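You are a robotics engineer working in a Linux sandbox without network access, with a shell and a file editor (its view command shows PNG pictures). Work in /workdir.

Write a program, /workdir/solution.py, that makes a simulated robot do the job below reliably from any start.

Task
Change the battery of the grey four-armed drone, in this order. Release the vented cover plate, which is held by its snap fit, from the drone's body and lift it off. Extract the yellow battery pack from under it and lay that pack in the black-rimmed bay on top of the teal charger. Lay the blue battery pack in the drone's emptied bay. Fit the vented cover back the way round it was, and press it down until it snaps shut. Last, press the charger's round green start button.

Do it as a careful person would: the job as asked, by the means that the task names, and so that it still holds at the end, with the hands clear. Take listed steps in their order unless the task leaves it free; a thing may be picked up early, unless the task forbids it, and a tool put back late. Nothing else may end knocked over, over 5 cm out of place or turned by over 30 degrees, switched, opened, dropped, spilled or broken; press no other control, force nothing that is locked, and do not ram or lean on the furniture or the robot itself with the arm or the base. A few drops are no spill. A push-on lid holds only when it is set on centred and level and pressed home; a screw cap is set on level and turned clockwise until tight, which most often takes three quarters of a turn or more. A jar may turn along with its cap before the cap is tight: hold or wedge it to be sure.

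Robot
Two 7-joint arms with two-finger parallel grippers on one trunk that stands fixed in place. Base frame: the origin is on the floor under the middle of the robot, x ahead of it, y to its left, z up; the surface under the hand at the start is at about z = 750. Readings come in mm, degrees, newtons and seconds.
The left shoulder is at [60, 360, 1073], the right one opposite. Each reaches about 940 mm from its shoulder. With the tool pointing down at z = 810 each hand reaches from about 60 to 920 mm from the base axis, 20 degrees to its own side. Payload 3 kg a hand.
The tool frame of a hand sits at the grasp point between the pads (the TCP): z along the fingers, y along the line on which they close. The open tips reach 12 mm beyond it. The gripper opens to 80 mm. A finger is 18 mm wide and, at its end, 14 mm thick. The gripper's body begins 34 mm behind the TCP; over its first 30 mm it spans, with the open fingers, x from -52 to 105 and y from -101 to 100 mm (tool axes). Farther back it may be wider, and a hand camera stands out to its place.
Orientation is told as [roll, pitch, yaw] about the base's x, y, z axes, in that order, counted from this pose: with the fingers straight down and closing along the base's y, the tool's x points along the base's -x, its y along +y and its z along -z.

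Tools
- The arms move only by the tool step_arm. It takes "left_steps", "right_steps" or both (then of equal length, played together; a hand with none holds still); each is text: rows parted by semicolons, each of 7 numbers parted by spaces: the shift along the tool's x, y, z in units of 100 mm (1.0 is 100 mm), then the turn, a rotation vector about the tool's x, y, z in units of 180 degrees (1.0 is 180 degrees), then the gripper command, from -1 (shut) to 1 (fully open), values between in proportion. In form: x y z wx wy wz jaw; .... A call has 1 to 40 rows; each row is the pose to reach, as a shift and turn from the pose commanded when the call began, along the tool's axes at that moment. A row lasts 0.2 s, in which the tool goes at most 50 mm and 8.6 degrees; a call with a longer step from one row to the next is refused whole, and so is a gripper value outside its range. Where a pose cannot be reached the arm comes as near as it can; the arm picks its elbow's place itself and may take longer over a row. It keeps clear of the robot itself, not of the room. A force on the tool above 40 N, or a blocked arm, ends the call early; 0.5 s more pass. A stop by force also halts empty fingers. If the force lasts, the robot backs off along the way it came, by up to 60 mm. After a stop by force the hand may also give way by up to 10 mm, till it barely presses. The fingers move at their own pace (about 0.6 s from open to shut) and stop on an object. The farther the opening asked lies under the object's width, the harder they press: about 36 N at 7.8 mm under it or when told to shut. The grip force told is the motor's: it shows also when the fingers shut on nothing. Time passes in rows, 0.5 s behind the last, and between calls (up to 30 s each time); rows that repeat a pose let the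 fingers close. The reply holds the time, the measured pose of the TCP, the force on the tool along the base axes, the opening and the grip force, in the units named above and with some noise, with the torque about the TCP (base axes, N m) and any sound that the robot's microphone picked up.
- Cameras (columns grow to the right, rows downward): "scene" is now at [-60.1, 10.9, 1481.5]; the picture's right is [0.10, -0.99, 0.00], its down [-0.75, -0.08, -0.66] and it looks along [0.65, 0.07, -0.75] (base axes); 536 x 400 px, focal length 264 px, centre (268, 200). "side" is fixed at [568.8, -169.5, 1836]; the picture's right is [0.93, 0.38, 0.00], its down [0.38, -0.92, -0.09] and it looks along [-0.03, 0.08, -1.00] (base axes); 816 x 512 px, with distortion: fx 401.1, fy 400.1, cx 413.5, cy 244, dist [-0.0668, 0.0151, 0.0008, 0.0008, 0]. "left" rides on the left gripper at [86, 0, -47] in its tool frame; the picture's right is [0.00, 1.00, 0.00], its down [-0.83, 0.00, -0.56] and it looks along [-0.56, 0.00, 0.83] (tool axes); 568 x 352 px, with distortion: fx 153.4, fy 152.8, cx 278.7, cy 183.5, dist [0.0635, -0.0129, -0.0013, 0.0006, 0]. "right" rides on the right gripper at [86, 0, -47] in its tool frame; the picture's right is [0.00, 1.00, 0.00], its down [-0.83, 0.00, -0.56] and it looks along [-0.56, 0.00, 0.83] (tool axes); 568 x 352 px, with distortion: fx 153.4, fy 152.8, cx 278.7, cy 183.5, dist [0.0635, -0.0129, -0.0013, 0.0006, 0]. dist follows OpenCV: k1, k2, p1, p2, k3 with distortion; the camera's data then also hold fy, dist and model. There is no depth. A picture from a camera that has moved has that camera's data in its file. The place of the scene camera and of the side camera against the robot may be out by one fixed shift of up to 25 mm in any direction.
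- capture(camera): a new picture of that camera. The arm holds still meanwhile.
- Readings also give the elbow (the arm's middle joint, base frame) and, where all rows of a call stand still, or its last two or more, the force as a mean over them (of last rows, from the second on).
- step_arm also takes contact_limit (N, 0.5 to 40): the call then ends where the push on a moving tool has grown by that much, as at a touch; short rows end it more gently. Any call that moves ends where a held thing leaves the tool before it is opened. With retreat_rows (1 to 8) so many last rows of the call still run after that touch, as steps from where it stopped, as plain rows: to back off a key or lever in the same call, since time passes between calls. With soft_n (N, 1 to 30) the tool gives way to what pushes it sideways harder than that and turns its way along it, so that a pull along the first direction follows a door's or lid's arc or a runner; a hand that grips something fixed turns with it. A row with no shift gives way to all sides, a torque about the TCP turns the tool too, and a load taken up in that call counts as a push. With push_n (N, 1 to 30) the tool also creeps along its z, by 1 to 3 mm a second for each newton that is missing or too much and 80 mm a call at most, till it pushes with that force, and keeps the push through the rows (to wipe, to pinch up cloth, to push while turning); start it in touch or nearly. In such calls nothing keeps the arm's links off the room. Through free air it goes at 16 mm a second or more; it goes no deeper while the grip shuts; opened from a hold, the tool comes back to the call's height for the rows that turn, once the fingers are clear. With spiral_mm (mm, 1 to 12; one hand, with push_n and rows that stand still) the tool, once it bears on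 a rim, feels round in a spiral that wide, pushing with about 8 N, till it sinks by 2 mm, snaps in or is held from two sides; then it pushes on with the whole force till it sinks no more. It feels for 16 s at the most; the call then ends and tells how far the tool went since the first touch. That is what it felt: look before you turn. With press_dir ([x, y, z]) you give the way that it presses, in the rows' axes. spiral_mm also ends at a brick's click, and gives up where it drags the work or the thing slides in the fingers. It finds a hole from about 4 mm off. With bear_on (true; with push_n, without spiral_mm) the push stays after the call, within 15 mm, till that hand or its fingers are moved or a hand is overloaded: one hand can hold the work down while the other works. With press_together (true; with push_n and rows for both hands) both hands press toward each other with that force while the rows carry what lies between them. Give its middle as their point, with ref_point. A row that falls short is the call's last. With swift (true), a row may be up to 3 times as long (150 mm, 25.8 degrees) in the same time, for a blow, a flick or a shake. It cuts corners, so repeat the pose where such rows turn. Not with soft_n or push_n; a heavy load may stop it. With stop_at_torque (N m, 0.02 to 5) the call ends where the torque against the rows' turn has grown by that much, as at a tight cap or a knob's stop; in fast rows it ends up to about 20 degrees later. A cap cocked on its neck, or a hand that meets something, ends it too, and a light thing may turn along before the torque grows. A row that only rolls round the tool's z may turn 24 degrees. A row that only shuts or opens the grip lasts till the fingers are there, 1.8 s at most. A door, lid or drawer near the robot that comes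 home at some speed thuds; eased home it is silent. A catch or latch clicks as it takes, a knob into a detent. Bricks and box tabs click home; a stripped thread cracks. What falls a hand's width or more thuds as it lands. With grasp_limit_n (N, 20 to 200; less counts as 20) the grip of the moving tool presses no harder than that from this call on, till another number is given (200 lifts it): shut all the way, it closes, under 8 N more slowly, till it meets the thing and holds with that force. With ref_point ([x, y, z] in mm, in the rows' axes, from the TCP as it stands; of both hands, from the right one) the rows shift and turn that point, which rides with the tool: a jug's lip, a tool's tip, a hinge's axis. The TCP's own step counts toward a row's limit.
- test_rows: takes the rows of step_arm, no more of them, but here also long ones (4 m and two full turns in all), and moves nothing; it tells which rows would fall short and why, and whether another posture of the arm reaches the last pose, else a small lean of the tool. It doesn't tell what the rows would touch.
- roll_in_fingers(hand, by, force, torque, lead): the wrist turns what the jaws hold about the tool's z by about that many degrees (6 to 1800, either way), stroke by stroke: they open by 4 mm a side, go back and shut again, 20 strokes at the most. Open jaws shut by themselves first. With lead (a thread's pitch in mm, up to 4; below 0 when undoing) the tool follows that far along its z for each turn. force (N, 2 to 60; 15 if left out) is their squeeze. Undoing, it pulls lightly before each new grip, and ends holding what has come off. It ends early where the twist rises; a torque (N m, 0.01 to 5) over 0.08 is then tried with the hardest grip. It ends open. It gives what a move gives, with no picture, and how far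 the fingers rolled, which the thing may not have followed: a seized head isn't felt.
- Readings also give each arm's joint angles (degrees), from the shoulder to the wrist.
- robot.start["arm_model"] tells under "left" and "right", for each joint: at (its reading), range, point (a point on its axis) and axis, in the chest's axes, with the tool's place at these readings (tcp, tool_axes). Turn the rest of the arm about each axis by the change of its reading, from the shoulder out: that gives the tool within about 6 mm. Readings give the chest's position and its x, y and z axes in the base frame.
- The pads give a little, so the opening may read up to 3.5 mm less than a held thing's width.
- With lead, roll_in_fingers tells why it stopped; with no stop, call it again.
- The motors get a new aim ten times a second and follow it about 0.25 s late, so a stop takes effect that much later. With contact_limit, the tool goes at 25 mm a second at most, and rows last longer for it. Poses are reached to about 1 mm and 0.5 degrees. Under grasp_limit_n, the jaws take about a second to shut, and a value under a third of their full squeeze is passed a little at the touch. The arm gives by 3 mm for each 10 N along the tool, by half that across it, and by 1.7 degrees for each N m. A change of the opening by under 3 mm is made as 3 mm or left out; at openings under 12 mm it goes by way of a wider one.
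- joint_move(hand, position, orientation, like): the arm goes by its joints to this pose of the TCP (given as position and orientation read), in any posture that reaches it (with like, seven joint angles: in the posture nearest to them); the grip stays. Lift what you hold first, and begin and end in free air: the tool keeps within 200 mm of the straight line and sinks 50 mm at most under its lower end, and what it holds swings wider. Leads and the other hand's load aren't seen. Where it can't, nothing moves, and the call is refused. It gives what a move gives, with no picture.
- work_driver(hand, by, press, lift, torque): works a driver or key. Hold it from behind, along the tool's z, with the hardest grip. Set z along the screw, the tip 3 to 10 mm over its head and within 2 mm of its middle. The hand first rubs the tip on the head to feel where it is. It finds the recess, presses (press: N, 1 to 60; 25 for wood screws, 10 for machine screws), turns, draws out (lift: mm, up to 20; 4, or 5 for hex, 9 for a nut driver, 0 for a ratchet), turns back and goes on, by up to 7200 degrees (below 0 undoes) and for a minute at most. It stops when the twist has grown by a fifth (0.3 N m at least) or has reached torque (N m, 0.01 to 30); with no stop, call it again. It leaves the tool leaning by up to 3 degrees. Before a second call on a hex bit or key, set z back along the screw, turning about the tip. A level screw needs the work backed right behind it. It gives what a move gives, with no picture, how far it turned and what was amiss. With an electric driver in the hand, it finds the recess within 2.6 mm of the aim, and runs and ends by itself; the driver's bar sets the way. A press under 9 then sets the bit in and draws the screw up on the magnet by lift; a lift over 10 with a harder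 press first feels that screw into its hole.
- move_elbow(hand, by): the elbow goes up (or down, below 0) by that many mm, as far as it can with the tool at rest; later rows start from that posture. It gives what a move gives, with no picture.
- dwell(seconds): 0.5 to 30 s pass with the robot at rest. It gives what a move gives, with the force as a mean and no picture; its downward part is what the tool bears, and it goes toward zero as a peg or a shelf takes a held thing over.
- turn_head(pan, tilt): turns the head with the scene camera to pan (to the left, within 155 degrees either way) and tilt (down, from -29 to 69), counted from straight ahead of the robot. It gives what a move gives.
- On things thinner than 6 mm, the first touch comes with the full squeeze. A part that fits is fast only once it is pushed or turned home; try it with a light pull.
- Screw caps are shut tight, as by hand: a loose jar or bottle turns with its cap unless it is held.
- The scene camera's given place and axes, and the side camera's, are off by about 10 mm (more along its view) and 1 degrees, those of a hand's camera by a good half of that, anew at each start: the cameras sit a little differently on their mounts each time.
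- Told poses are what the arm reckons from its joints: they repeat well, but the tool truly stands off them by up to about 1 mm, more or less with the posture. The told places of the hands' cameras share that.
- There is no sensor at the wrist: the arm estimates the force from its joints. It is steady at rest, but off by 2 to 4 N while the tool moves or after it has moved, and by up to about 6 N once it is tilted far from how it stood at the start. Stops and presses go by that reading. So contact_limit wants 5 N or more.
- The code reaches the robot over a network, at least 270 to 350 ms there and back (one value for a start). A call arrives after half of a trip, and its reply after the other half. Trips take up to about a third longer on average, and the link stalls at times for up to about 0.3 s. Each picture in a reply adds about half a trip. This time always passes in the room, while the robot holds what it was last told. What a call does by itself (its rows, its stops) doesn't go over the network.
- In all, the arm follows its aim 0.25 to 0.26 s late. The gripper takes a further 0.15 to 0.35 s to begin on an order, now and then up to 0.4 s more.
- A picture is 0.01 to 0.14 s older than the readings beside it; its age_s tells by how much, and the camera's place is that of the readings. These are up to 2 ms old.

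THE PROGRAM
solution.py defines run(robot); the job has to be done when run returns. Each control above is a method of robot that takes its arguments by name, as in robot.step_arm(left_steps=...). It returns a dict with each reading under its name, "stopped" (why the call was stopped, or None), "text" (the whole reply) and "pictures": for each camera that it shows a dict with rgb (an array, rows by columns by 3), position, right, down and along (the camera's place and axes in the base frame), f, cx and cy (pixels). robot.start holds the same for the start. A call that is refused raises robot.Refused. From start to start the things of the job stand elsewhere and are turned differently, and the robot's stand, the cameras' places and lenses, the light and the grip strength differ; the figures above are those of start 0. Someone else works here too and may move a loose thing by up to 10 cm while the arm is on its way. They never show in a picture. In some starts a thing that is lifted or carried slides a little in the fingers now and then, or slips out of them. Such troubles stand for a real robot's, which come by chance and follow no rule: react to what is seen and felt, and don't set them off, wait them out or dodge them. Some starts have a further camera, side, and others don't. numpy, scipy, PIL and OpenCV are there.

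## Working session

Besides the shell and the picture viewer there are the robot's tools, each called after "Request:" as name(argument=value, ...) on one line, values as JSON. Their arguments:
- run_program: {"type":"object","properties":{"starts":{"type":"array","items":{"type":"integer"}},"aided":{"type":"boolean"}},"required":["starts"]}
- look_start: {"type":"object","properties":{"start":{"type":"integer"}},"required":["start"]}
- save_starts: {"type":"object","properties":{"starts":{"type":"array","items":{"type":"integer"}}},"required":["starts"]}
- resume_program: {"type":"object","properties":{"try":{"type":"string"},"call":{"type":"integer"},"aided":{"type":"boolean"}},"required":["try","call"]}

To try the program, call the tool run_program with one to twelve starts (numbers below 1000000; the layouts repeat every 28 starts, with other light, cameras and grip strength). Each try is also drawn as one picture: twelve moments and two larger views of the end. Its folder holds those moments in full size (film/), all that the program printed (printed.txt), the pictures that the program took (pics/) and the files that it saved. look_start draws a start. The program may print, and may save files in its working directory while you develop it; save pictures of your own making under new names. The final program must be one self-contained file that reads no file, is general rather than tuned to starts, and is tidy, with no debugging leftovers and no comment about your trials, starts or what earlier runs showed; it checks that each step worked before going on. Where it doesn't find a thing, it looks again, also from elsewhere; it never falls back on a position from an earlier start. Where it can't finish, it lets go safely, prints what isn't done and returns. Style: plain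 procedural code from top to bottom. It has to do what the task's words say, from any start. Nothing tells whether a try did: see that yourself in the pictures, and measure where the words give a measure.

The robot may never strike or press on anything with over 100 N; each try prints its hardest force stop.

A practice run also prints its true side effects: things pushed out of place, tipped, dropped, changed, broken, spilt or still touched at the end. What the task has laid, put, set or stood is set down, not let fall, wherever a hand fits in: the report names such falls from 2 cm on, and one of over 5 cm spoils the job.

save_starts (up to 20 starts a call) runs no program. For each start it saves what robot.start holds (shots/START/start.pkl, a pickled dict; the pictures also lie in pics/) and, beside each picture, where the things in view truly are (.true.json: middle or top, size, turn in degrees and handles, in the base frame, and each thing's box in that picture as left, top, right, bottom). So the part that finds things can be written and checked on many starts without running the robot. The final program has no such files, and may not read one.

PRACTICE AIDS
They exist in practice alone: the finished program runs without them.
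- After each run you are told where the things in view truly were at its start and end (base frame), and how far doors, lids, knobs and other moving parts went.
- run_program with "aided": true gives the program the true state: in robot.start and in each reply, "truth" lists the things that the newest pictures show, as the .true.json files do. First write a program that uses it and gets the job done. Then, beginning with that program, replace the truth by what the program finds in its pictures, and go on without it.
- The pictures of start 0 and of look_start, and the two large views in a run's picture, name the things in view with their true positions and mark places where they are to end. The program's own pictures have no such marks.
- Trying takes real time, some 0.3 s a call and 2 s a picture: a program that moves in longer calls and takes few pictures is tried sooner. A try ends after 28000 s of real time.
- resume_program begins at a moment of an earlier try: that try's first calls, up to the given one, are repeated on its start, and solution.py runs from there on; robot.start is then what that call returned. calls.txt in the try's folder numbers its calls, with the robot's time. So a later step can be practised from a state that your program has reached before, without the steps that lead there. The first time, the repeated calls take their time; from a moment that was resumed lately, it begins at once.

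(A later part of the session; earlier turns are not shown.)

View /workdir/v/a.png

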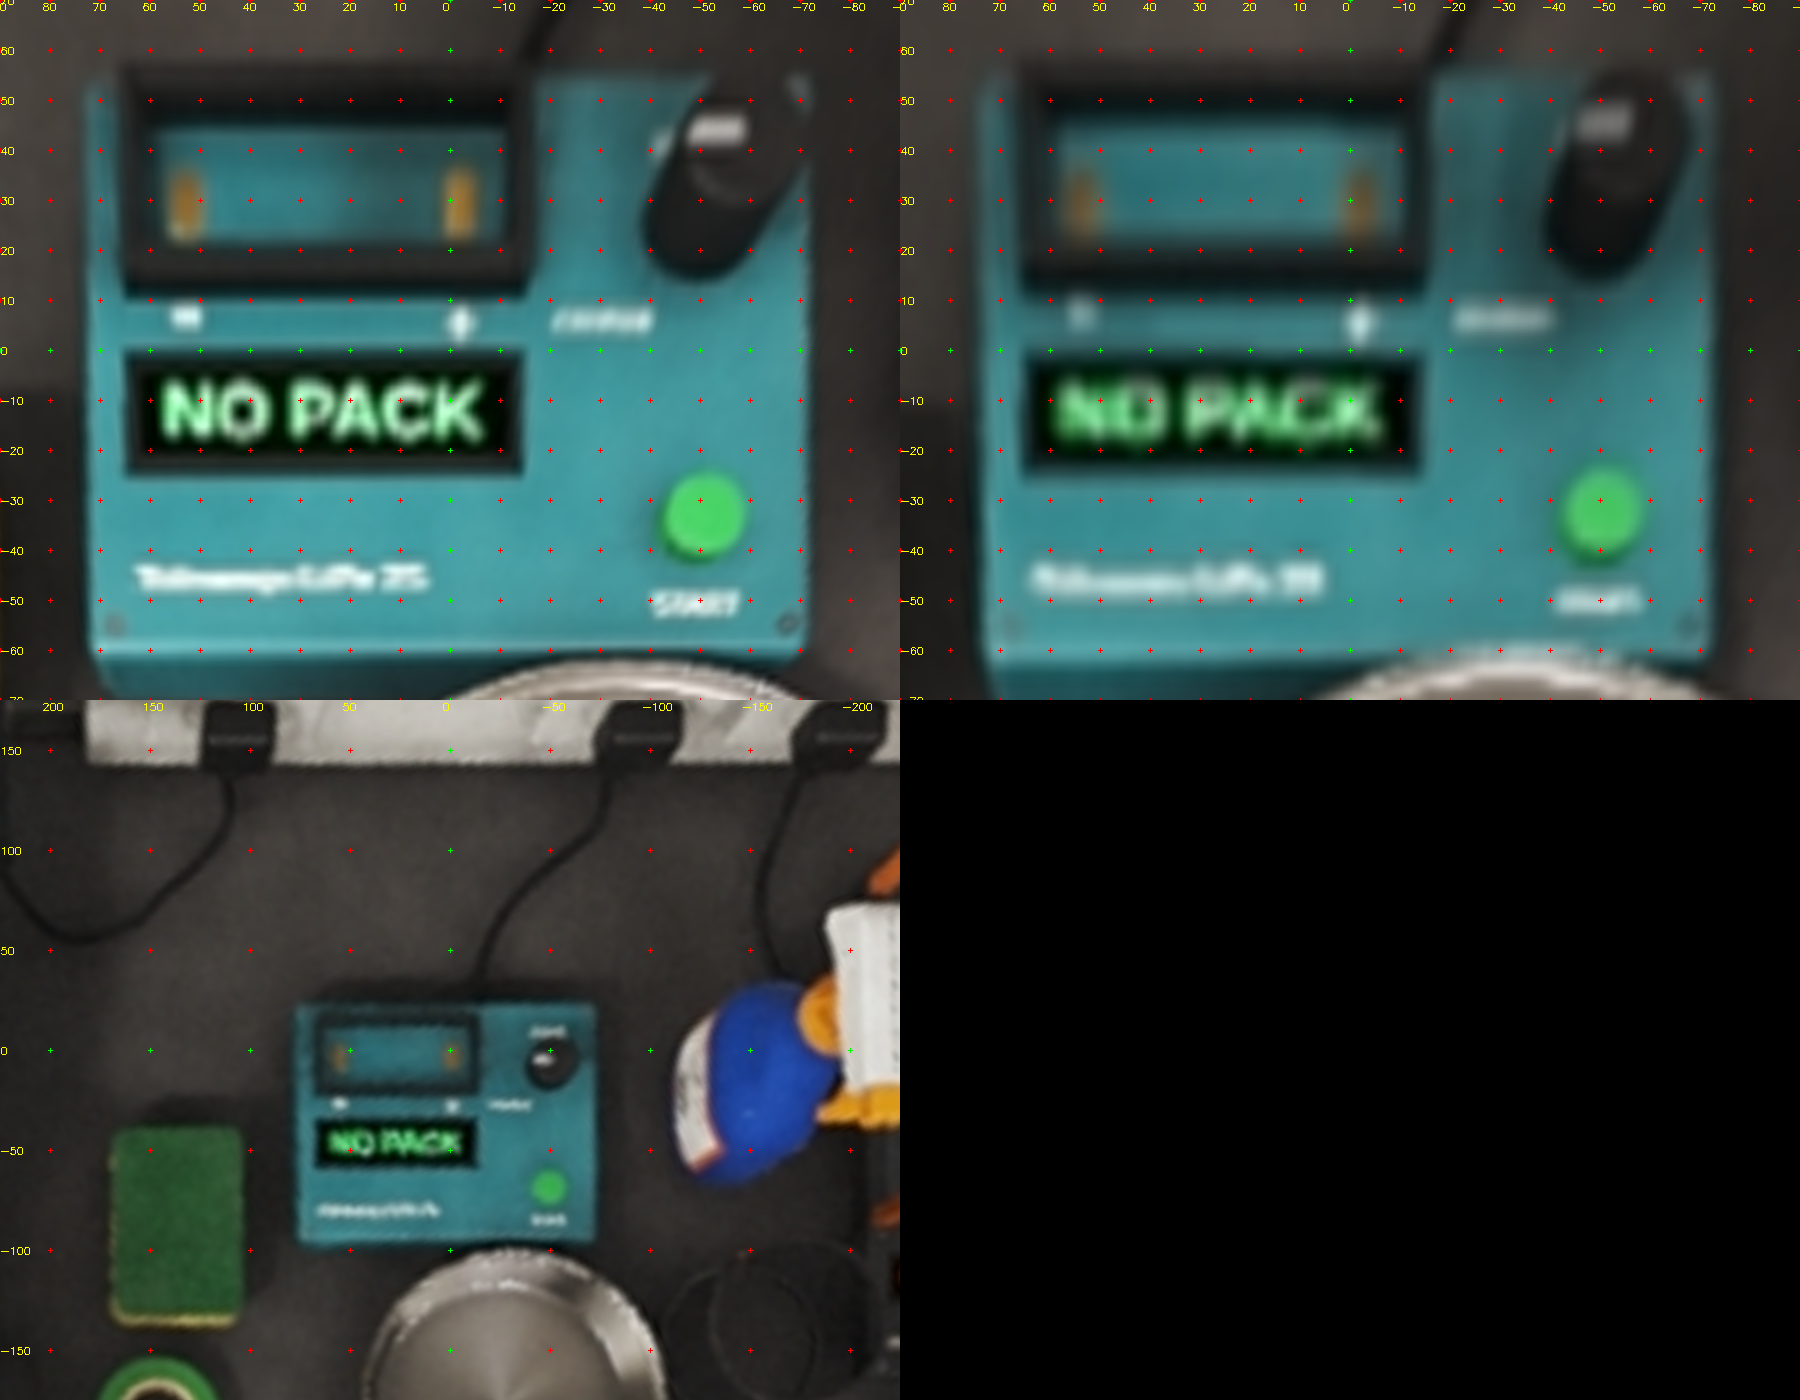

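```bash
cd /workdir; ls; ls dev runs; cat dev/lib0.py; cat dev/geo.py; cat dev/cov.py
```

```text
dev
pics
runs
shots
solution.py
start0
v
dev:
cams.py
cov.py
crop.py
e0L.npy
e0R.npy
e1.py
e2.py
e3.py
e4.py
geo.py
lib0.py
mk.py
mont.py
ref0.npy
t.py
tab.py

runs:
003_start0
004_start0
005_start0
006_start0
007_start0
import numpy as np, pickle, json
from scipy.spatial.transform import Rotation as Rot
np.set_printoptions(precision=2,suppress=True,linewidth=200)
DOWN=np.diag([-1.,1,-1])
S={}
def ori(roll=0,pitch=0,yaw=0):
    return Rot.from_euler('xyz',[roll,pitch,yaw],degrees=True).as_matrix()@DOWN
def pose(h,r=None):
    r=r or S['r']
    return np.array(r[h+'_position'],float),ori(*r[h+'_orientation'])
def init(robot):
    S['robot']=robot; S['r']=robot.start; S['log']=[]
    for h in ('left','right'):
        S[h]=pose(h); S[h+'_jaw']=min(1,robot.start[h+'_opening']/40-1)
def rows_to(h,pts,jaw,step=40,turn=7.5,hold=0):
    p0,R0=S[h]; rows=[]; p,R=p0,R0
    for q,Q in pts:
        rv=Rot.from_matrix(R.T@Q).as_rotvec()
        n=max(1,int(np.ceil(max(np.linalg.norm(q-p)/step,np.degrees(np.linalg.norm(rv))/turn))))
        for k in range(1,n+1):
            pk=p+(q-p)*k/n; Rk=R@Rot.from_rotvec(rv*k/n).as_matrix()
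            rows.append(list(R0.T@(pk-p0)/100)+list(Rot.from_matrix(R0.T@Rk).as_rotvec()/np.pi)+[jaw])
        p,R=q,Q
    rows+=[rows[-1]]*hold
    return '; '.join(' '.join('%.5f'%v for v in r) for r in rows)
def show(tag,h):
    r=S['r']
    print(tag,h,'t',r['t'],r[h+'_position'],r[h+'_orientation'],'F',r[h+'_force'],'T',r[h+'_wrist_torque'],'open',r[h+'_opening'],r[h+'_gripper_force'],'stop',r['stopped'],r[h+'_joint angles'],flush=True)
def move(h,p=None,R=None,jaw=None,step=40,hold=0,tag='',turn=7.5,**kw):
    p=S[h][0] if p is None else np.array(p,float); R=S[h][1] if R is None else R
    if jaw is not None: S[h+'_jaw']=jaw/40-1
    r=S['robot'].step_arm(**{h+'_steps':rows_to(h,[(p,R)],S[h+'_jaw'],step,turn,hold)},**kw)
    S['r']=r
    S[h]=(p,R)
    show(tag,h); snd()
    if r['stopped']:
        for k in ('left','right'): S[k]=pose(k)
    elif 'push_n' in kw or 'soft_n' in kw or 'short' in r['text'] or 'reach' in r['text']: S[h]=pose(h)
    q,Q=pose(h)
    if not r['stopped'] and (np.linalg.norm(q-p)>15 or Rot.from_matrix(Q.T@R).magnitude()>.1): raise RuntimeError('short')
    return r
def cap(c,tag=''):
    r=S['robot'].capture(camera=c)
    S['log'].append((tag,c,r,S['r'])); pickle.dump(S['log'],open('log.pkl','wb'))
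    return r['pictures'][c]
def truth(n,r=None):
    r=r or S['robot'].start
    t=r['truth']
    if isinstance(t,dict): t=t.get('things',t)
    for x in t:
        if x['name']==n: return x
def Rz(a):
    return Rot.from_euler('z',a,degrees=True).as_matrix()
def tr(*names):
    r=S['r']; t={x['name']:x for x in r.get('truth',[])}
    for n in names or ('drone frame','vented cover','yellow battery pack','blue battery pack'):
        if n in t: print('     ',n,t[n].get('centre',t[n].get('top')),t[n].get('yaw'),t[n].get('tilt'),t[n].get('foot_top_z'))
def snd():
    for l in S['r']['text'].split('\n'):
        if not l.startswith(('left_','right_','t:','chest','head','left joints','right joints')): print('     TXT',l)
def capt(c,tag=''):
    p=cap(c,tag); r=S['log'][-1][2]; t={x['name']:x for x in r.get('truth',[])}
    for n in ('drone frame','vented cover','yellow battery pack','blue battery pack'):
        if n in t: print('     ',n,t[n].get('centre',t[n].get('top')),t[n].get('yaw'),t[n].get('tilt'),t[n].get('foot_top_z'))
import numpy as np, cv2, pickle, json
from scipy.spatial.transform import Rotation as Rot
np.set_printoptions(precision=2,suppress=True,linewidth=200)
def project(c,P):
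    d=np.asarray(P,float)-c['position']
    z=d@c['along']; z=np.where(z>1e-3,z,np.nan)
    x=d@c['right']/z; y=d@c['down']/z
    if c.get('dist') is not None:
        k1,k2,p1,p2,k3=c['dist']; r2=x*x+y*y; r2=np.where(r2<6,r2,np.nan)
        g=1+r2*(k1+r2*(k2+r2*k3))
        x,y=x*g+2*p1*x*y+p2*(r2+2*x*x), y*g+p1*(r2+2*y*y)+2*p2*x*y
    return np.stack([c['f']*x+c['cx'],c.get('fy',c['f'])*y+c['cy']],-1)
def rays(c,uv):
    uv=np.asarray(uv,float)
    xd=(uv[...,0]-c['cx'])/c['f']; yd=(uv[...,1]-c['cy'])/c.get('fy',c['f']); x,y=xd,yd
    if c.get('dist') is not None:
        k1,k2,p1,p2,k3=c['dist']
        for _ in range(15):
            r2=x*x+y*y; g=1+r2*(k1+r2*(k2+r2*k3))
            x,y=(xd-2*p1*x*y-p2*(r2+2*x*x))/g,(yd-p1*(r2+2*y*y)-2*p2*x*y)/g
    return x[...,None]*c['right']+y[...,None]*c['down']+c['along']
def hit(c,uv,z):
    d=rays(c,uv); return c['position']+d*((z-c['position'][2])/d[...,2])[...,None]
def ortho(c,ctr,half,res,yaw=0,grid=0):
    # picture: up=+x(local), left=+y(local)
    n0=int(2*half[0]/res); n1=int(2*half[1]/res)
    a=half[0]-(np.arange(n0)+.5)*res; b=half[1]-(np.arange(n1)+.5)*res
    A,B=np.meshgrid(a,b,indexing='ij'); cs,sn=np.cos(np.radians(yaw)),np.sin(np.radians(yaw))
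    P=np.stack([ctr[0]+cs*A-sn*B,ctr[1]+sn*A+cs*B,np.full_like(A,ctr[2])],-1)
    uv=np.nan_to_num(project(c,P),nan=-9).astype(np.float32)
    im=cv2.remap(c['rgb'],uv[...,0],uv[...,1],cv2.INTER_CUBIC)
    if grid:
        im=im.copy()
        for g in range(-int(half[0]//grid)*grid,int(half[0])+1,grid):
            r=int((half[0]-g)/res)
            for h in range(-int(half[1]//grid)*grid,int(half[1])+1,grid):
                q=int((half[1]-h)/res); cv2.drawMarker(im,(q,r),(255,0,0) if g and h else (0,255,0),0,5,1)
            cv2.putText(im,str(g),(0,r+4),0,.35,(255,255,0),1)
        for h in range(-int(half[1]//grid)*grid,int(half[1])+1,grid):
            cv2.putText(im,str(h),(int((half[1]-h)/res)-8,10),0,.35,(255,255,0),1)
    return im
def load(path):
    c=json.load(open(path[:-4]+'.json'))
    c={k:(np.array(v,float) if isinstance(v,list) else v) for k,v in c.items()}
    c['rgb']=cv2.imread(path)[...,::-1].copy(); return c
def save(path,ims,cols=None):
    if not isinstance(ims,list): ims=[ims]
    ims=[np.dstack([i]*3) if i.ndim==2 else i for i in ims]
    cols=cols or len(ims)
    h=max(i.shape[0] for i in ims); w=max(i.shape[1] for i in ims)
    M=np.zeros(((len(ims)+cols-1)//cols*h,cols*w,3),np.uint8)
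    for k,i in enumerate(ims): M[k//cols*h:k//cols*h+i.shape[0],k%cols*w:k%cols*w+i.shape[1]]=np.clip(i,0,255)
    cv2.imwrite(path,M[...,::-1])
from scipy.optimize import least_squares
from scipy import ndimage as ndi
def fixcam(c,e):
    c=dict(c); M=np.stack([c['right'],c['down'],c['along']],1)
    U,_,Vt=np.linalg.svd(M); M=U@Vt
    c['position']=c['position']+M@e[:3]; M=M@Rot.from_rotvec(np.radians(e[3:])).as_matrix()
    c['right'],c['down'],c['along']=M.T; return c
def Rz(a):
    return Rot.from_euler('z',a,degrees=True).as_matrix()
from geo import *
SLOTS=np.array([
    (-43.6, -17.2, 7.2), (-44.3, -11.0, 7.2), (-45.1, -4.7, 7.3), (-45.8, 1.7, 7.3), (-46.1, 8.1, 6.9), (-45.9, 14.6, 6.0), (-45.2, 21.1, 4.6),
    (-22.4, -30.8, 7.1), (-23.0, -24.8, 7.1), (-23.7, -18.8, 7.1), (-24.6, -12.6, 7.1), (-25.2, -6.5, 7.1), (-25.8, -0.2, 7.1), (-26.6, 6.1, 7.1), (-27.4, 12.5, 7.1), (-28.1, 19.0, 7.1), (-28.8, 25.6, 7.1), (-29.5, 32.2, 7.1),
    (-3.8, -25.5, 7.0), (-4.6, -19.6, 7.0), (-5.2, -13.5, 7.0), (-6.0, -7.4, 7.0), (-6.8, -1.3, 7.0), (-7.5, 5.0, 7.0), (-8.2, 11.4, 7.0), (-8.9, 17.7, 7.0), (-9.7, 24.2, 7.0),
    (14.5, -26.1, 5.1), (14.1, -20.5, 6.9), (13.4, -14.6, 6.9), (12.9, -8.6, 6.9), (12.2, -2.6, 6.9), (11.4, 3.4, 6.9), (10.7, 9.6, 6.9), (10.1, 15.8, 6.9), (9.4, 22.2, 6.9),
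    (32.3, -21.3, 6.8), (31.6, -15.4, 6.8), (31.0, -9.5, 6.8), (30.3, -3.4, 6.8), (29.6, 2.7, 6.8), (28.9, 8.9, 6.8), (28.2, 15.2, 6.8),
    (47.8, -22.2, 4.0), (48.0, -16.4, 5.3), (47.9, -10.5, 5.7), (47.5, -4.5, 6.0), (47.0, 1.5, 6.3), (46.6, 7.7, 6.4), (46.0, 13.9, 6.4),
])
SLOT_XYZ=np.c_[SLOTS[:,:2],np.zeros(len(SLOTS))]
SLOT_DIR=np.array([np.cos(np.radians(-3.6)),np.sin(np.radians(-3.6))])
def flat_view(cam,R,t,half,res):
    """picture laid on the plane z=0 of the frame R,t: columns follow its x, rows its y"""
    nx,ny=int(half[0]/res),int(half[1]/res)
    X,Y=np.meshgrid(np.arange(-nx,nx+1)*res,np.arange(-ny,ny+1)*res)
    uv=np.nan_to_num(project(cam,t+X[...,None]*R[:,0]+Y[...,None]*R[:,1]),nan=-9).astype(np.float32)
    h,w=cam['rgb'].shape[:2]
    seen=(uv[...,0]>1)&(uv[...,0]<w-2)&(uv[...,1]>1)&(uv[...,1]<h-2)
    return cv2.remap(cam['rgb'].astype(np.float32),uv[...,0],uv[...,1],cv2.INTER_CUBIC,borderMode=cv2.BORDER_REPLICATE),seen,X,Y
def slot_darkness(im,res):
    g=cv2.GaussianBlur(im.min(2),(0,0),0.4/res); n=2*int(2.7/res)+1
    top=cv2.morphologyEx(g,cv2.MORPH_CLOSE,cv2.getStructuringElement(cv2.MORPH_ELLIPSE,(n,n)))
    return (top-g)/(top+25)
def slot_template(yaw,scale,res=1.):
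    n=int(66*scale/res); T=np.zeros((2*n+1,2*n+1),np.uint8); M=Rz(yaw)[:2,:2]*scale/res
    for u,v,h in SLOTS:
        a,b=[np.round((M@(np.array([u,v])+s*(h-1)*SLOT_DIR)+n)*16).astype(int) for s in (-1,1)]
        cv2.line(T,tuple(a),tuple(b),255,1,cv2.LINE_AA,4)
    T=cv2.GaussianBlur(T.astype(np.float32),(0,0),0.8/res)
    return T-cv2.GaussianBlur(T,(0,0),2.5/res)
def search_cover(cam,R,t,reach,yaws,scales):
    im,seen,X,Y=flat_view(cam,R,t,(reach+80,reach+80),1.)
    D=slot_darkness(im,1.)*seen; D=D-cv2.GaussianBlur(D,(0,0),2.5); D=np.clip(D,-.1,.1).astype(np.float32)
    best=(-1,)
    for s in scales:
        for a in yaws:
            T=slot_template(a,s); n=len(T)//2
            _,v,_,(i,j)=cv2.minMaxLoc(cv2.matchTemplate(D,T/np.linalg.norm(T),cv2.TM_CCORR))
            v/=s
            if v>best[0]: best=(v,a,s,X[j+n,i+n],Y[j+n,i+n])
    v,a,s,x,y=best; p=t+R@[x,y,0]
    return v,R@Rz(a),cam['position']+(p-cam['position'])/s
def slot_pixels(cam,R,t,slack):
    res=1/3; im,seen,X,Y=flat_view(cam,R,t,(66,48),res)
    D=slot_darkness(im,res); idx=[]; pts=[]
    for i,(u,v,h) in enumerate(SLOTS):
        c=np.array([u,v])
        j,k=int((v-Y[0,0])/res),int((u-X[0,0])/res); w=np.s_[max(j-20,0):j+21,max(k-42,0):k+43]
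        if not seen[w][10:-10,12:-12].all(): continue
        for _ in range(4):
            a=(X[w]-c[0])*SLOT_DIR[0]+(Y[w]-c[1])*SLOT_DIR[1]; b=(Y[w]-c[1])*SLOT_DIR[0]-(X[w]-c[0])*SLOT_DIR[1]
            m=np.clip((h+2.2-abs(a)),0,1)*np.clip(3.2-abs(b),0,1); d=D[w]*m; top=d.max()
            if top<.06: break
            g=np.clip(d/top-.3,0,.3); c=np.array([(g*X[w]).sum(),(g*Y[w]).sum()])/g.sum()
        else:
            L=np.sqrt(3*(g*a*a).sum()/g.sum())
            if abs(L-h)<1.5 and abs(c[0]-u)<1.6*slack and abs(c[1]-v)<slack: idx.append(i); pts.append([*c,0])
    return np.array(idx,int),project(cam,t+np.reshape(pts,(-1,3))@R.T)
def nudge(R,t,x):
    return R@Rot.from_rotvec(np.radians(x[3:6])).as_matrix(),t+R@x[:3]
def refine_cover(cam,R,t):
    for slack in (2.8,2.8,2,1.2):
        idx,uv=slot_pixels(cam,R,t,slack)
        if len(idx)<12: return None
        def err(x):
            Q,p=nudge(R,t,x); return np.r_[(project(cam,p+SLOT_XYZ[idx]@Q.T)-uv).ravel(),x*.02]
        s=least_squares(err,np.zeros(6),loss='soft_l1',f_scale=.3); R,t=nudge(R,t,s.x)
    return R,t,idx,uv,np.sqrt(np.mean(s.fun[:-6]**2))
def calibrate(views,e0=np.zeros(6)):
    # views: (raw cam, idx, uv); one common cover pose
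    R,t=views[0][3:5]
    def err(x):
        Q,p=nudge(R,t,x[6:]); return np.r_[np.concatenate([(project(fixcam(c,x[:6]),p+SLOT_XYZ[i]@Q.T)-uv).ravel() for c,i,uv,_,_ in views]),x[:3]/30,x[3:6]/2]
    s=least_squares(err,np.r_[e0,np.zeros(6)],loss='soft_l1',f_scale=.3)
    return s.x[:6],*nudge(R,t,s.x[6:]),np.sqrt(np.mean(s.fun**2))
def eul(R): return Rot.from_matrix(R).as_euler('xyz',degrees=True)
```

```bash
cd /workdir; cat dev/e4.py; cat dev/e3.py; ls shots/0 shots/0/pics; cat shots/0/pics/*scene.true.json | head -c 5000
```

```text
def run(robot):
    init(robot); S['left_jaw']=-1; S['right_jaw']=-1
    C=np.array([415,169,0.]); D=Rz(-102)
    move('right',jaw=60,hold=2); capt('right')
    try: move('right',S['right'][0]+[0,0,80])
    except RuntimeError: pass
    move('right',[250,0,850]); move('right',[350,-200,900],ori(0,0,0));
    move('left',S['left'][0]+[0,0,5]);  capt('left')
    move('left',[400,350,830]); capt('left')
    move('left',[400,450,900]); capt('left')
    move('right',[350,100,900],ori(0,0,0)); 
    move('right',C+[30,0,850],ori(0,0,0),jaw=80); capt('right')
    move('right',C+[55,0,835],ori(0,34,0)); capt('right')
    move('right',C+[0,0,850],ori(0,0,0))
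    move('right',C+D@[-30,0,835],ori(0,0,78)); capt('right')
    move('right',C+D@[20,0,825],ori(0,0,78)); capt('right')
    move('right',C+D@[20,0,850],ori(0,0,0))
    move('right',C+D@[20,0,835],ori(0,0,-102)); capt('right')
def run(robot):
    init(robot)
    C=np.array([415,169,0.]); D=Rz(-102)
    g=C+D@[17,-2.5,0]
    k=C+D@[74.5,-126,0]
    move('left',g+[0,0,860],ori(0,0,-104)); capt('left')
    move('right',k+[-20,-150,950],ori(0,-18,6)); print(S['r']["right joints allow a turn about the tool's z of"])
    move('right',k+[-20,0,840],ori(0,-18,6),jaw=60); snd(); capt('right'); cap('scene'); cap('side')
    move('left',g+[0,0,806],hold=1); snd()
    move('left',g+[0,0,795],step=5,contact_limit=6,hold=2); snd(); capt('left')
    move('left',jaw=0,hold=3); snd(); capt('left')
    move('right',k+[0,0,778],step=10,contact_limit=6); snd(); capt('right')
    move('right',jaw=0,hold=3); snd(); capt('right'); cap('scene'); cap('side')
    for z in (797,799,801,803,805,808,811,815,820):
        move('left',g+[0,0,z],step=2,hold=3); snd(); show('','right')
    capt('left'); capt('right'); cap('scene')
shots/0:
pics
start.pkl

shots/0/pics:
000_left.json
000_left.png
000_left.true.json
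000_right.json
000_right.png
000_right.true.json
000_scene.json
000_scene.png
000_scene.true.json
000_side.json
000_side.png
000_side.true.json
{"time_s": 0.0, "things": [{"name": "drone frame", "centre": [415.0, 187.0, 780.0], "size": [247.0, 311.0, 61.0], "yaw": -90.0, "tilt": 0, "foot_top_z": [750.0, 811.0], "box": [169, 184, 266, 278]}, {"name": "yellow battery pack", "centre": [415.0, 169.0, 790.0], "size": [70.0, 26.0, 20.0], "yaw": -90.0, "tilt": 0, "foot_top_z": [780.0, 800.0], "box": [216, 221, 240, 232]}, {"name": "charger bay", "top": [862.0, -344.0, 780.0], "size": [74.0, 30.0], "yaw": -90.0}, {"name": "blue battery pack", "centre": [359.0, -134.0, 760.0], "size": [70.0, 26.0, 20.0], "yaw": 113.0, "tilt": 0, "foot_top_z": [750.0, 770.0], "box": [313, 249, 338, 265]}, {"name": "drone battery bay", "top": [415.0, 169.0, 753.0], "size": [74.0, 30.0], "yaw": -102.0}, {"name": "charger start button", "centre": [796.0, -420.0, 782.0], "handles": [[796.0, -420.0, 785.0]], "moves": "slides", "axis": [0.0, 0.0, -1.0], "now": -0.0, "shut_open": [0.0, 2.0]}, {"name": "vented cover", "centre": [419.0, 170.0, 796.0], "size": [133.0, 103.0, 17.0], "yaw": -90.0, "tilt": 0, "foot_top_z": [787.0, 804.0], "box": [205, 211, 250, 241]}, {"name": "space key", "centre": [615.0, 167.0, 755.0], "handles": [[615.0, 167.0, 756.0]], "moves": "slides", "axis": [0.05, 0.0, -1.0], "now": -0.0, "shut_open": [0.0, 1.0], "box": [225, 185, 255, 190]}, {"name": "left alt key", "centre": [612.0, 236.0, 755.0], "handles": [[612.0, 236.0, 756.0]], "moves": "slides", "axis": [0.05, 0.0, -1.0], "now": -0.0, "shut_open": [0.0, 1.0]}, {"name": "letter v key", "centre": [632.0, 196.0, 756.0], "handles": [[632.0, 196.0, 757.0]], "moves": "slides", "axis": [0.05, 0.0, -1.0], "now": -0.0, "shut_open": [0.0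, 1.0]}, {"name": "letter b key", "centre": [632.0, 177.0, 756.0], "handles": [[632.0, 177.0, 757.0]], "moves": "slides", "axis": [0.05, 0.0, -1.0], "now": -0.0, "shut_open": [0.0, 1.0]}, {"name": "letter c key", "centre": [631.0, 214.0, 756.0], "handles": [[631.0, 214.0, 757.0]], "moves": "slides", "axis": [0.05, 0.0, -1.0], "now": -0.0, "shut_open": [0.0, 1.0]}, {"name": "letter n key", "centre": [633.0, 159.0, 756.0], "handles": [[633.0, 159.0, 757.0]], "moves": "slides", "axis": [0.05, 0.0, -1.0], "now": -0.0, "shut_open": [0.0, 1.0]}, {"name": "letter x key", "centre": [630.0, 233.0, 756.0], "handles": [[630.0, 233.0, 757.0]], "moves": "slides", "axis": [0.05, 0.0, -1.0], "now": -0.0, "shut_open": [0.0, 1.0]}, {"name": "function key", "centre": [611.0, 262.0, 755.0], "handles": [[611.0, 262.0, 756.0]], "moves": "slides", "axis": [0.05, 0.0, -1.0], "now": -0.0, "shut_open": [0.0, 1.0]}, {"name": "letter m key", "centre": [634.0, 140.0, 756.0], "handles": [[634.0, 140.0, 757.0]], "moves": "slides", "axis": [0.05, 0.0, -1.0], "now": -0.0, "shut_open": [0.0, 1.0]}]}
```

View /workdir/start0/pics/000_scene.png

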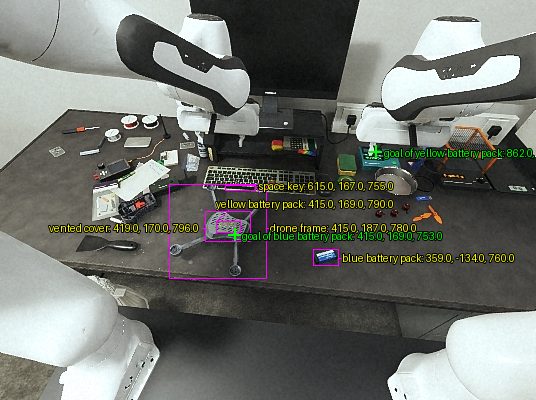

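View /workdir/start0/pics/000_side.png

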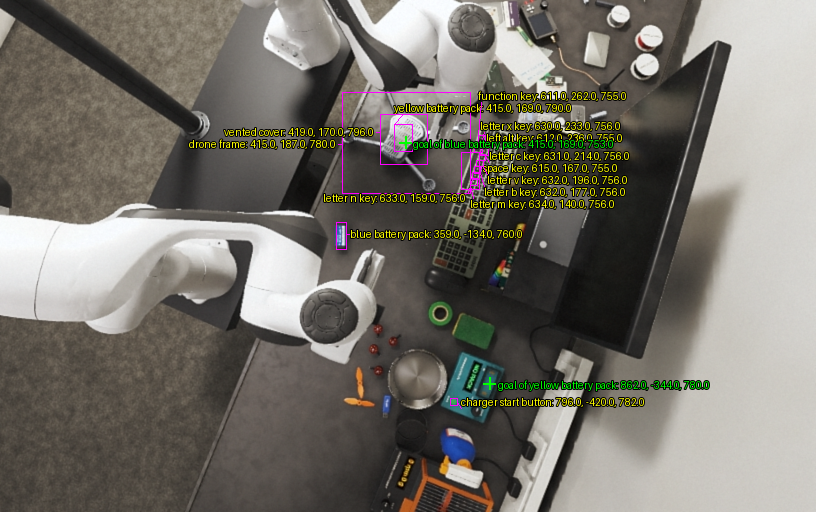

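```bash
cd /workdir; ls v; for r in runs/*; do echo $r; ls $r $r/pics | head -50 | tr '\n' ' '; echo; done; cat runs/005_start0/printed.txt | cut -c1-220 | head -80
```

```text
a.png
b.png
c.png
d.png
t1.png
t2.png
runs/003_start0
runs/003_start0: calls.txt film film.png log.pkl pics printed.txt solution.py  runs/003_start0/pics: 000_left.json 000_left.png 000_right.json 000_right.png 000_scene.json 000_scene.png 000_side.json 000_side.png 002_left.json 002_left.png 004_left.json 004_left.png 007_left.json 007_left.png 009_left.json 009_left.png 011_left.json 011_left.png 015_left.json 015_left.png 018_left.json 018_left.png 023_left.json 023_left.png 026_left.json 026_left.png 031_right.json 031_right.png 032_scene.json 032_scene.png 033_side.json 033_side.png 035_right.json 035_right.png 036_scene.json 036_scene.png 
runs/004_start0
runs/004_start0: calls.txt film film.png log.pkl pics printed.txt solution.py  runs/004_start0/pics: 000_left.json 000_left.png 000_right.json 000_right.png 000_scene.json 000_scene.png 000_side.json 000_side.png 002_left.json 002_left.png 005_left.json 005_left.png 007_left.json 007_left.png 009_left.json 009_left.png 012_left.json 012_left.png 014_left.json 014_left.png 017_left.json 017_left.png 019_left.json 019_left.png 022_left.json 022_left.png 025_left.json 025_left.png 
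runs/005_start0
runs/005_start0: calls.txt film film.png log.pkl pics printed.txt solution.py  runs/005_start0/pics: 000_left.json 000_left.png 000_right.json 000_right.png 000_scene.json 000_scene.png 000_side.json 000_side.png 002_left.json 002_left.png 006_right.json 006_right.png 007_scene.json 007_scene.png 008_side.json 008_side.png 011_left.json 011_left.png 014_left.json 014_left.png 017_right.json 017_right.png 019_right.json 019_right.png 020_scene.json 020_scene.png 021_side.json 021_side.png 034_left.json 034_left.png 035_right.json 035_right.png 036_scene.json 036_scene.png 
runs/006_start0
runs/006_start0: calls.txt film film.png log.pkl pics printed.txt solution.py  runs/006_start0/pics: 037_right.json 037_right.png 041_left.json 041_left.png 045_right.json 045_right.png 047_right.json 047_right.png 051_right.json 051_right.png 053_right.json 053_right.png 055_right.json 055_right.png 059_right.json 059_right.png 062_right.json 062_right.png 064_right.json 064_right.png 
runs/007_start0
runs/007_start0: calls.txt film film.png log.pkl pics printed.txt solution.py  runs/007_start0/pics: 037_right.json 037_right.png 043_left.json 043_left.png 046_left.json 046_left.png 048_left.json 048_left.png 052_right.json 052_right.png 054_right.json 054_right.png 058_right.json 058_right.png 060_right.json 060_right.png 065_right.json 065_right.png 
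 left t 3.5 [408.9, 152.4, 860.1] [0.0, 0.2, -104.1] F [1.1, 0.1, -1.1] T [-0.15, 0.14, 0.07] open 79.9 0.0 stop None {}
      drone frame [415.0, 187.0, 780.0] -90.0 0 [750.0, 811.0]
      vented cover [419.0, 170.0, 796.0] -90.0 0 [787.0, 804.0]
      yellow battery pack [415.0, 169.0, 790.0] -90.0 0 [780.0, 800.0]
      blue battery pack [359.0, -134.0, 760.0] 113.0 0 [750.0, 770.0]
 right t 6.8 [255.8, -28.1, 949.7] [0.0, -17.8, 5.9] F [0.2, 2.1, -0.3] T [-0.25, 0.35, -0.11] open 79.9 0.1 stop None {}
[100.0, -300.0]
 right t 8.9 [255.9, 122.2, 840.5] [-0.2, -18.1, 5.9] F [1.8, 1.6, -0.5] T [-0.19, 0.29, -0.09] open 60.0 0.1 stop None {}
      drone frame [415.0, 187.0, 780.0] -90.0 0 [750.0, 811.0]
      vented cover [419.0, 170.0, 796.0] -90.0 0 [787.0, 804.0]
      yellow battery pack [415.0, 169.0, 790.0] -90.0 0 [780.0, 800.0]
      blue battery pack [359.0, -134.0, 760.0] 113.0 0 [750.0, 770.0]
 left t 12.7 [408.8, 153.0, 806.0] [0.0, 0.1, -103.9] F [-1.7, -1.5, -0.2] T [0.06, -0.28, -0.02] open 79.9 0.1 stop None {}
 left t 14.6 [408.6, 152.8, 795.1] [0.0, 0.1, -103.9] F [-0.1, -1.2, 1.1] T [0.13, 0.03, 0.07] open 79.9 0.0 stop None {}
      drone frame [415.0, 187.0, 780.0] -90.0 0 [750.0, 811.0]
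      vented cover [419.0, 170.0, 796.0] -90.0 0 [787.0, 804.0]
      yellow battery pack [415.0, 169.0, 790.0] -90.0 0 [780.0, 800.0]
      blue battery pack [359.0, -134.0, 760.0] 113.0 0 [750.0, 770.0]
 left t 17.0 [409.0, 152.8, 795.1] [0.0, 0.0, -103.9] F [1.2, -0.9, 1.0] T [0.03, 0.04, -0.02] open 70.6 35.8 stop None {}
      drone frame [417.0, 189.0, 780.0] -93.0 0 [750.0, 811.0]
      vented cover [420.0, 172.0, 796.0] -93.0 0 [787.0, 804.0]
      yellow battery pack [416.0, 172.0, 790.0] -94.0 0 [780.0, 800.0]
      blue battery pack [359.0, -134.0, 760.0] 113.0 0 [750.0, 770.0]
 right t 20.9 [276.2, 122.4, 777.4] [-0.1, -18.1, 6.0] F [-1.3, 1.7, -1.2] T [-0.18, 0.13, -0.01] open 60.0 0.1 stop None {}
      drone frame [416.0, 189.0, 780.0] -93.0 0 [750.0, 811.0]
      vented cover [420.0, 172.0, 796.0] -93.0 0 [787.0, 804.0]
      yellow battery pack [415.0, 172.0, 790.0] -94.0 0 [780.0, 800.0]
      blue battery pack [359.0, -134.0, 760.0] 113.0 0 [750.0, 770.0]
 right t 23.5 [276.3, 124.6, 778.4] [0.2, -18.0, 6.3] F [0.0, 8.0, -0.2] T [-0.1, 0.4, 0.01] open 32.4 36.3 stop None {}
      drone frame [415.0, 187.0, 781.0] -91.0 0 [749.0, 812.0]
      vented cover [420.0, 171.0, 796.0] -91.0 0 [787.0, 805.0]
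      yellow battery pack [415.0, 170.0, 790.0] -92.0 0 [780.0, 801.0]
      blue battery pack [359.0, -134.0, 760.0] 113.0 0 [750.0, 770.0]
 left t 26.6 [408.7, 151.1, 796.5] [0.1, -0.1, -102.3] F [-0.3, -7.7, -2.2] T [0.04, 0.07, 0.83] open 70.6 34.7 stop None {}
 right t 26.6 [276.2, 124.8, 778.8] [0.2, -18.1, 6.3] F [-0.2, 7.1, 0.1] T [-0.12, 0.15, -0.08] open 32.4 36.0 stop None {}
 left t 28.3 [408.9, 151.3, 798.2] [0.4, -0.1, -102.4] F [-0.9, -8.2, -5.9] T [0.0, -0.17, 0.77] open 70.6 35.0 stop None {}
 right t 28.3 [276.0, 125.0, 779.9] [0.3, -18.3, 6.2] F [-0.6, 6.4, 1.4] T [0.11, -0.1, 0.0] open 32.4 36.0 stop None {}
 left t 30.0 [408.9, 151.4, 800.6] [0.8, -0.1, -102.4] F [-1.7, -8.2, -8.2] T [-0.05, -0.86, 0.79] open 70.6 35.1 stop None {}
 right t 30.0 [276.2, 125.2, 780.6] [0.6, -18.2, 6.2] F [-0.4, 5.0, 2.9] T [0.34, 0.28, -0.02] open 32.4 36.0 stop None {}
 left t 31.6 [408.6, 151.5, 802.0] [1.0, -0.1, -102.5] F [0.0, -10.1, -9.9] T [0.26, -0.38, 0.89] open 70.3 35.1 stop None {}
 right t 31.6 [276.2, 125.4, 781.1] [0.7, -18.2, 6.1] F [-0.5, 6.4, 3.0] T [0.16, -0.16, 0.05] open 32.4 36.1 stop None {}
 left t 33.2 [408.5, 151.6, 804.3] [0.7, -0.2, -102.8] F [-0.7, -8.9, -9.7] T [0.17, -0.3, 0.76] open 70.6 35.2 stop None {'heard': 'pop'}
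     TXT heard: pop
 right t 33.2 [276.2, 125.2, 780.8] [0.7, -18.5, 6.3] F [0.0, 6.5, 2.2] T [0.14, -0.19, 0.2] open 32.4 35.9 stop None {'heard': 'pop'}
 left t 35.1 [408.4, 151.3, 806.4] [0.6, -0.2, -102.9] F [-2.3, -8.3, -11.0] T [0.06, -0.51, 0.56] open 70.6 35.3 stop None {}
 right t 35.1 [276.2, 125.4, 780.7] [0.7, -18.5, 6.1] F [0.6, 6.6, 2.3] T [0.09, -0.04, 0.04] open 32.4 35.5 stop None {}
 left t 36.9 [409.4, 152.6, 810.9] [0.0, 0.1, -103.9] F [-1.5, -3.7, -2.4] T [0.29, -0.17, -0.13] open 70.1 33.9 stop None {}
 right t 36.9 [276.2, 121.9, 777.2] [0.0, -17.8, 6.0] F [0.8, -0.1, -2.1] T [0.07, 0.44, -0.02] open 32.4 35.7 stop None {}
 left t 38.7 [409.0, 152.5, 814.8] [0.0, 0.0, -103.9] F [-0.8, -1.7, -1.0] T [0.15, 0.0, -0.05] open 69.8 33.7 stop None {}
 right t 38.7 [276.0, 122.3, 777.5] [0.1, -17.6, 6.0] F [-0.1, 0.8, -1.8] T [-0.04, 0.39, -0.02] open 32.4 35.8 stop None {}
 left t 40.7 [409.1, 152.6, 819.9] [0.0, 0.0, -103.9] F [-1.5, -2.7, -3.3] T [0.21, -0.12, -0.03] open 69.8 33.4 stop None {}
 right t 40.7 [276.0, 122.3, 777.5] [0.1, -17.6, 6.0] F [-0.1, 0.8, -1.9] T [-0.05, 0.39, -0.04] open 32.4 35.4 stop None {}
      drone frame [415.0, 185.0, 788.0] -91.0 3 [749.0, 826.0]
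      vented cover [420.0, 172.0, 821.0] -93.0 2 [810.0, 832.0]
      yellow battery pack [414.0, 167.0, 797.0] -92.0 3 [786.0, 808.0]
      blue battery pack [359.0, -134.0, 760.0] 113.0 0 [750.0, 770.0]
      drone frame [415.0, 185.0, 787.0] -91.0 3 [749.0, 826.0]
      vented cover [420.0, 172.0, 821.0] -93.0 2 [810.0, 832.0]
      yellow battery pack [414.0, 167.0, 797.0] -92.0 3 [786.0, 808.0]
      blue battery pack [359.0, -134.0, 760.0] 113.0 0 [750.0, 770.0]
```

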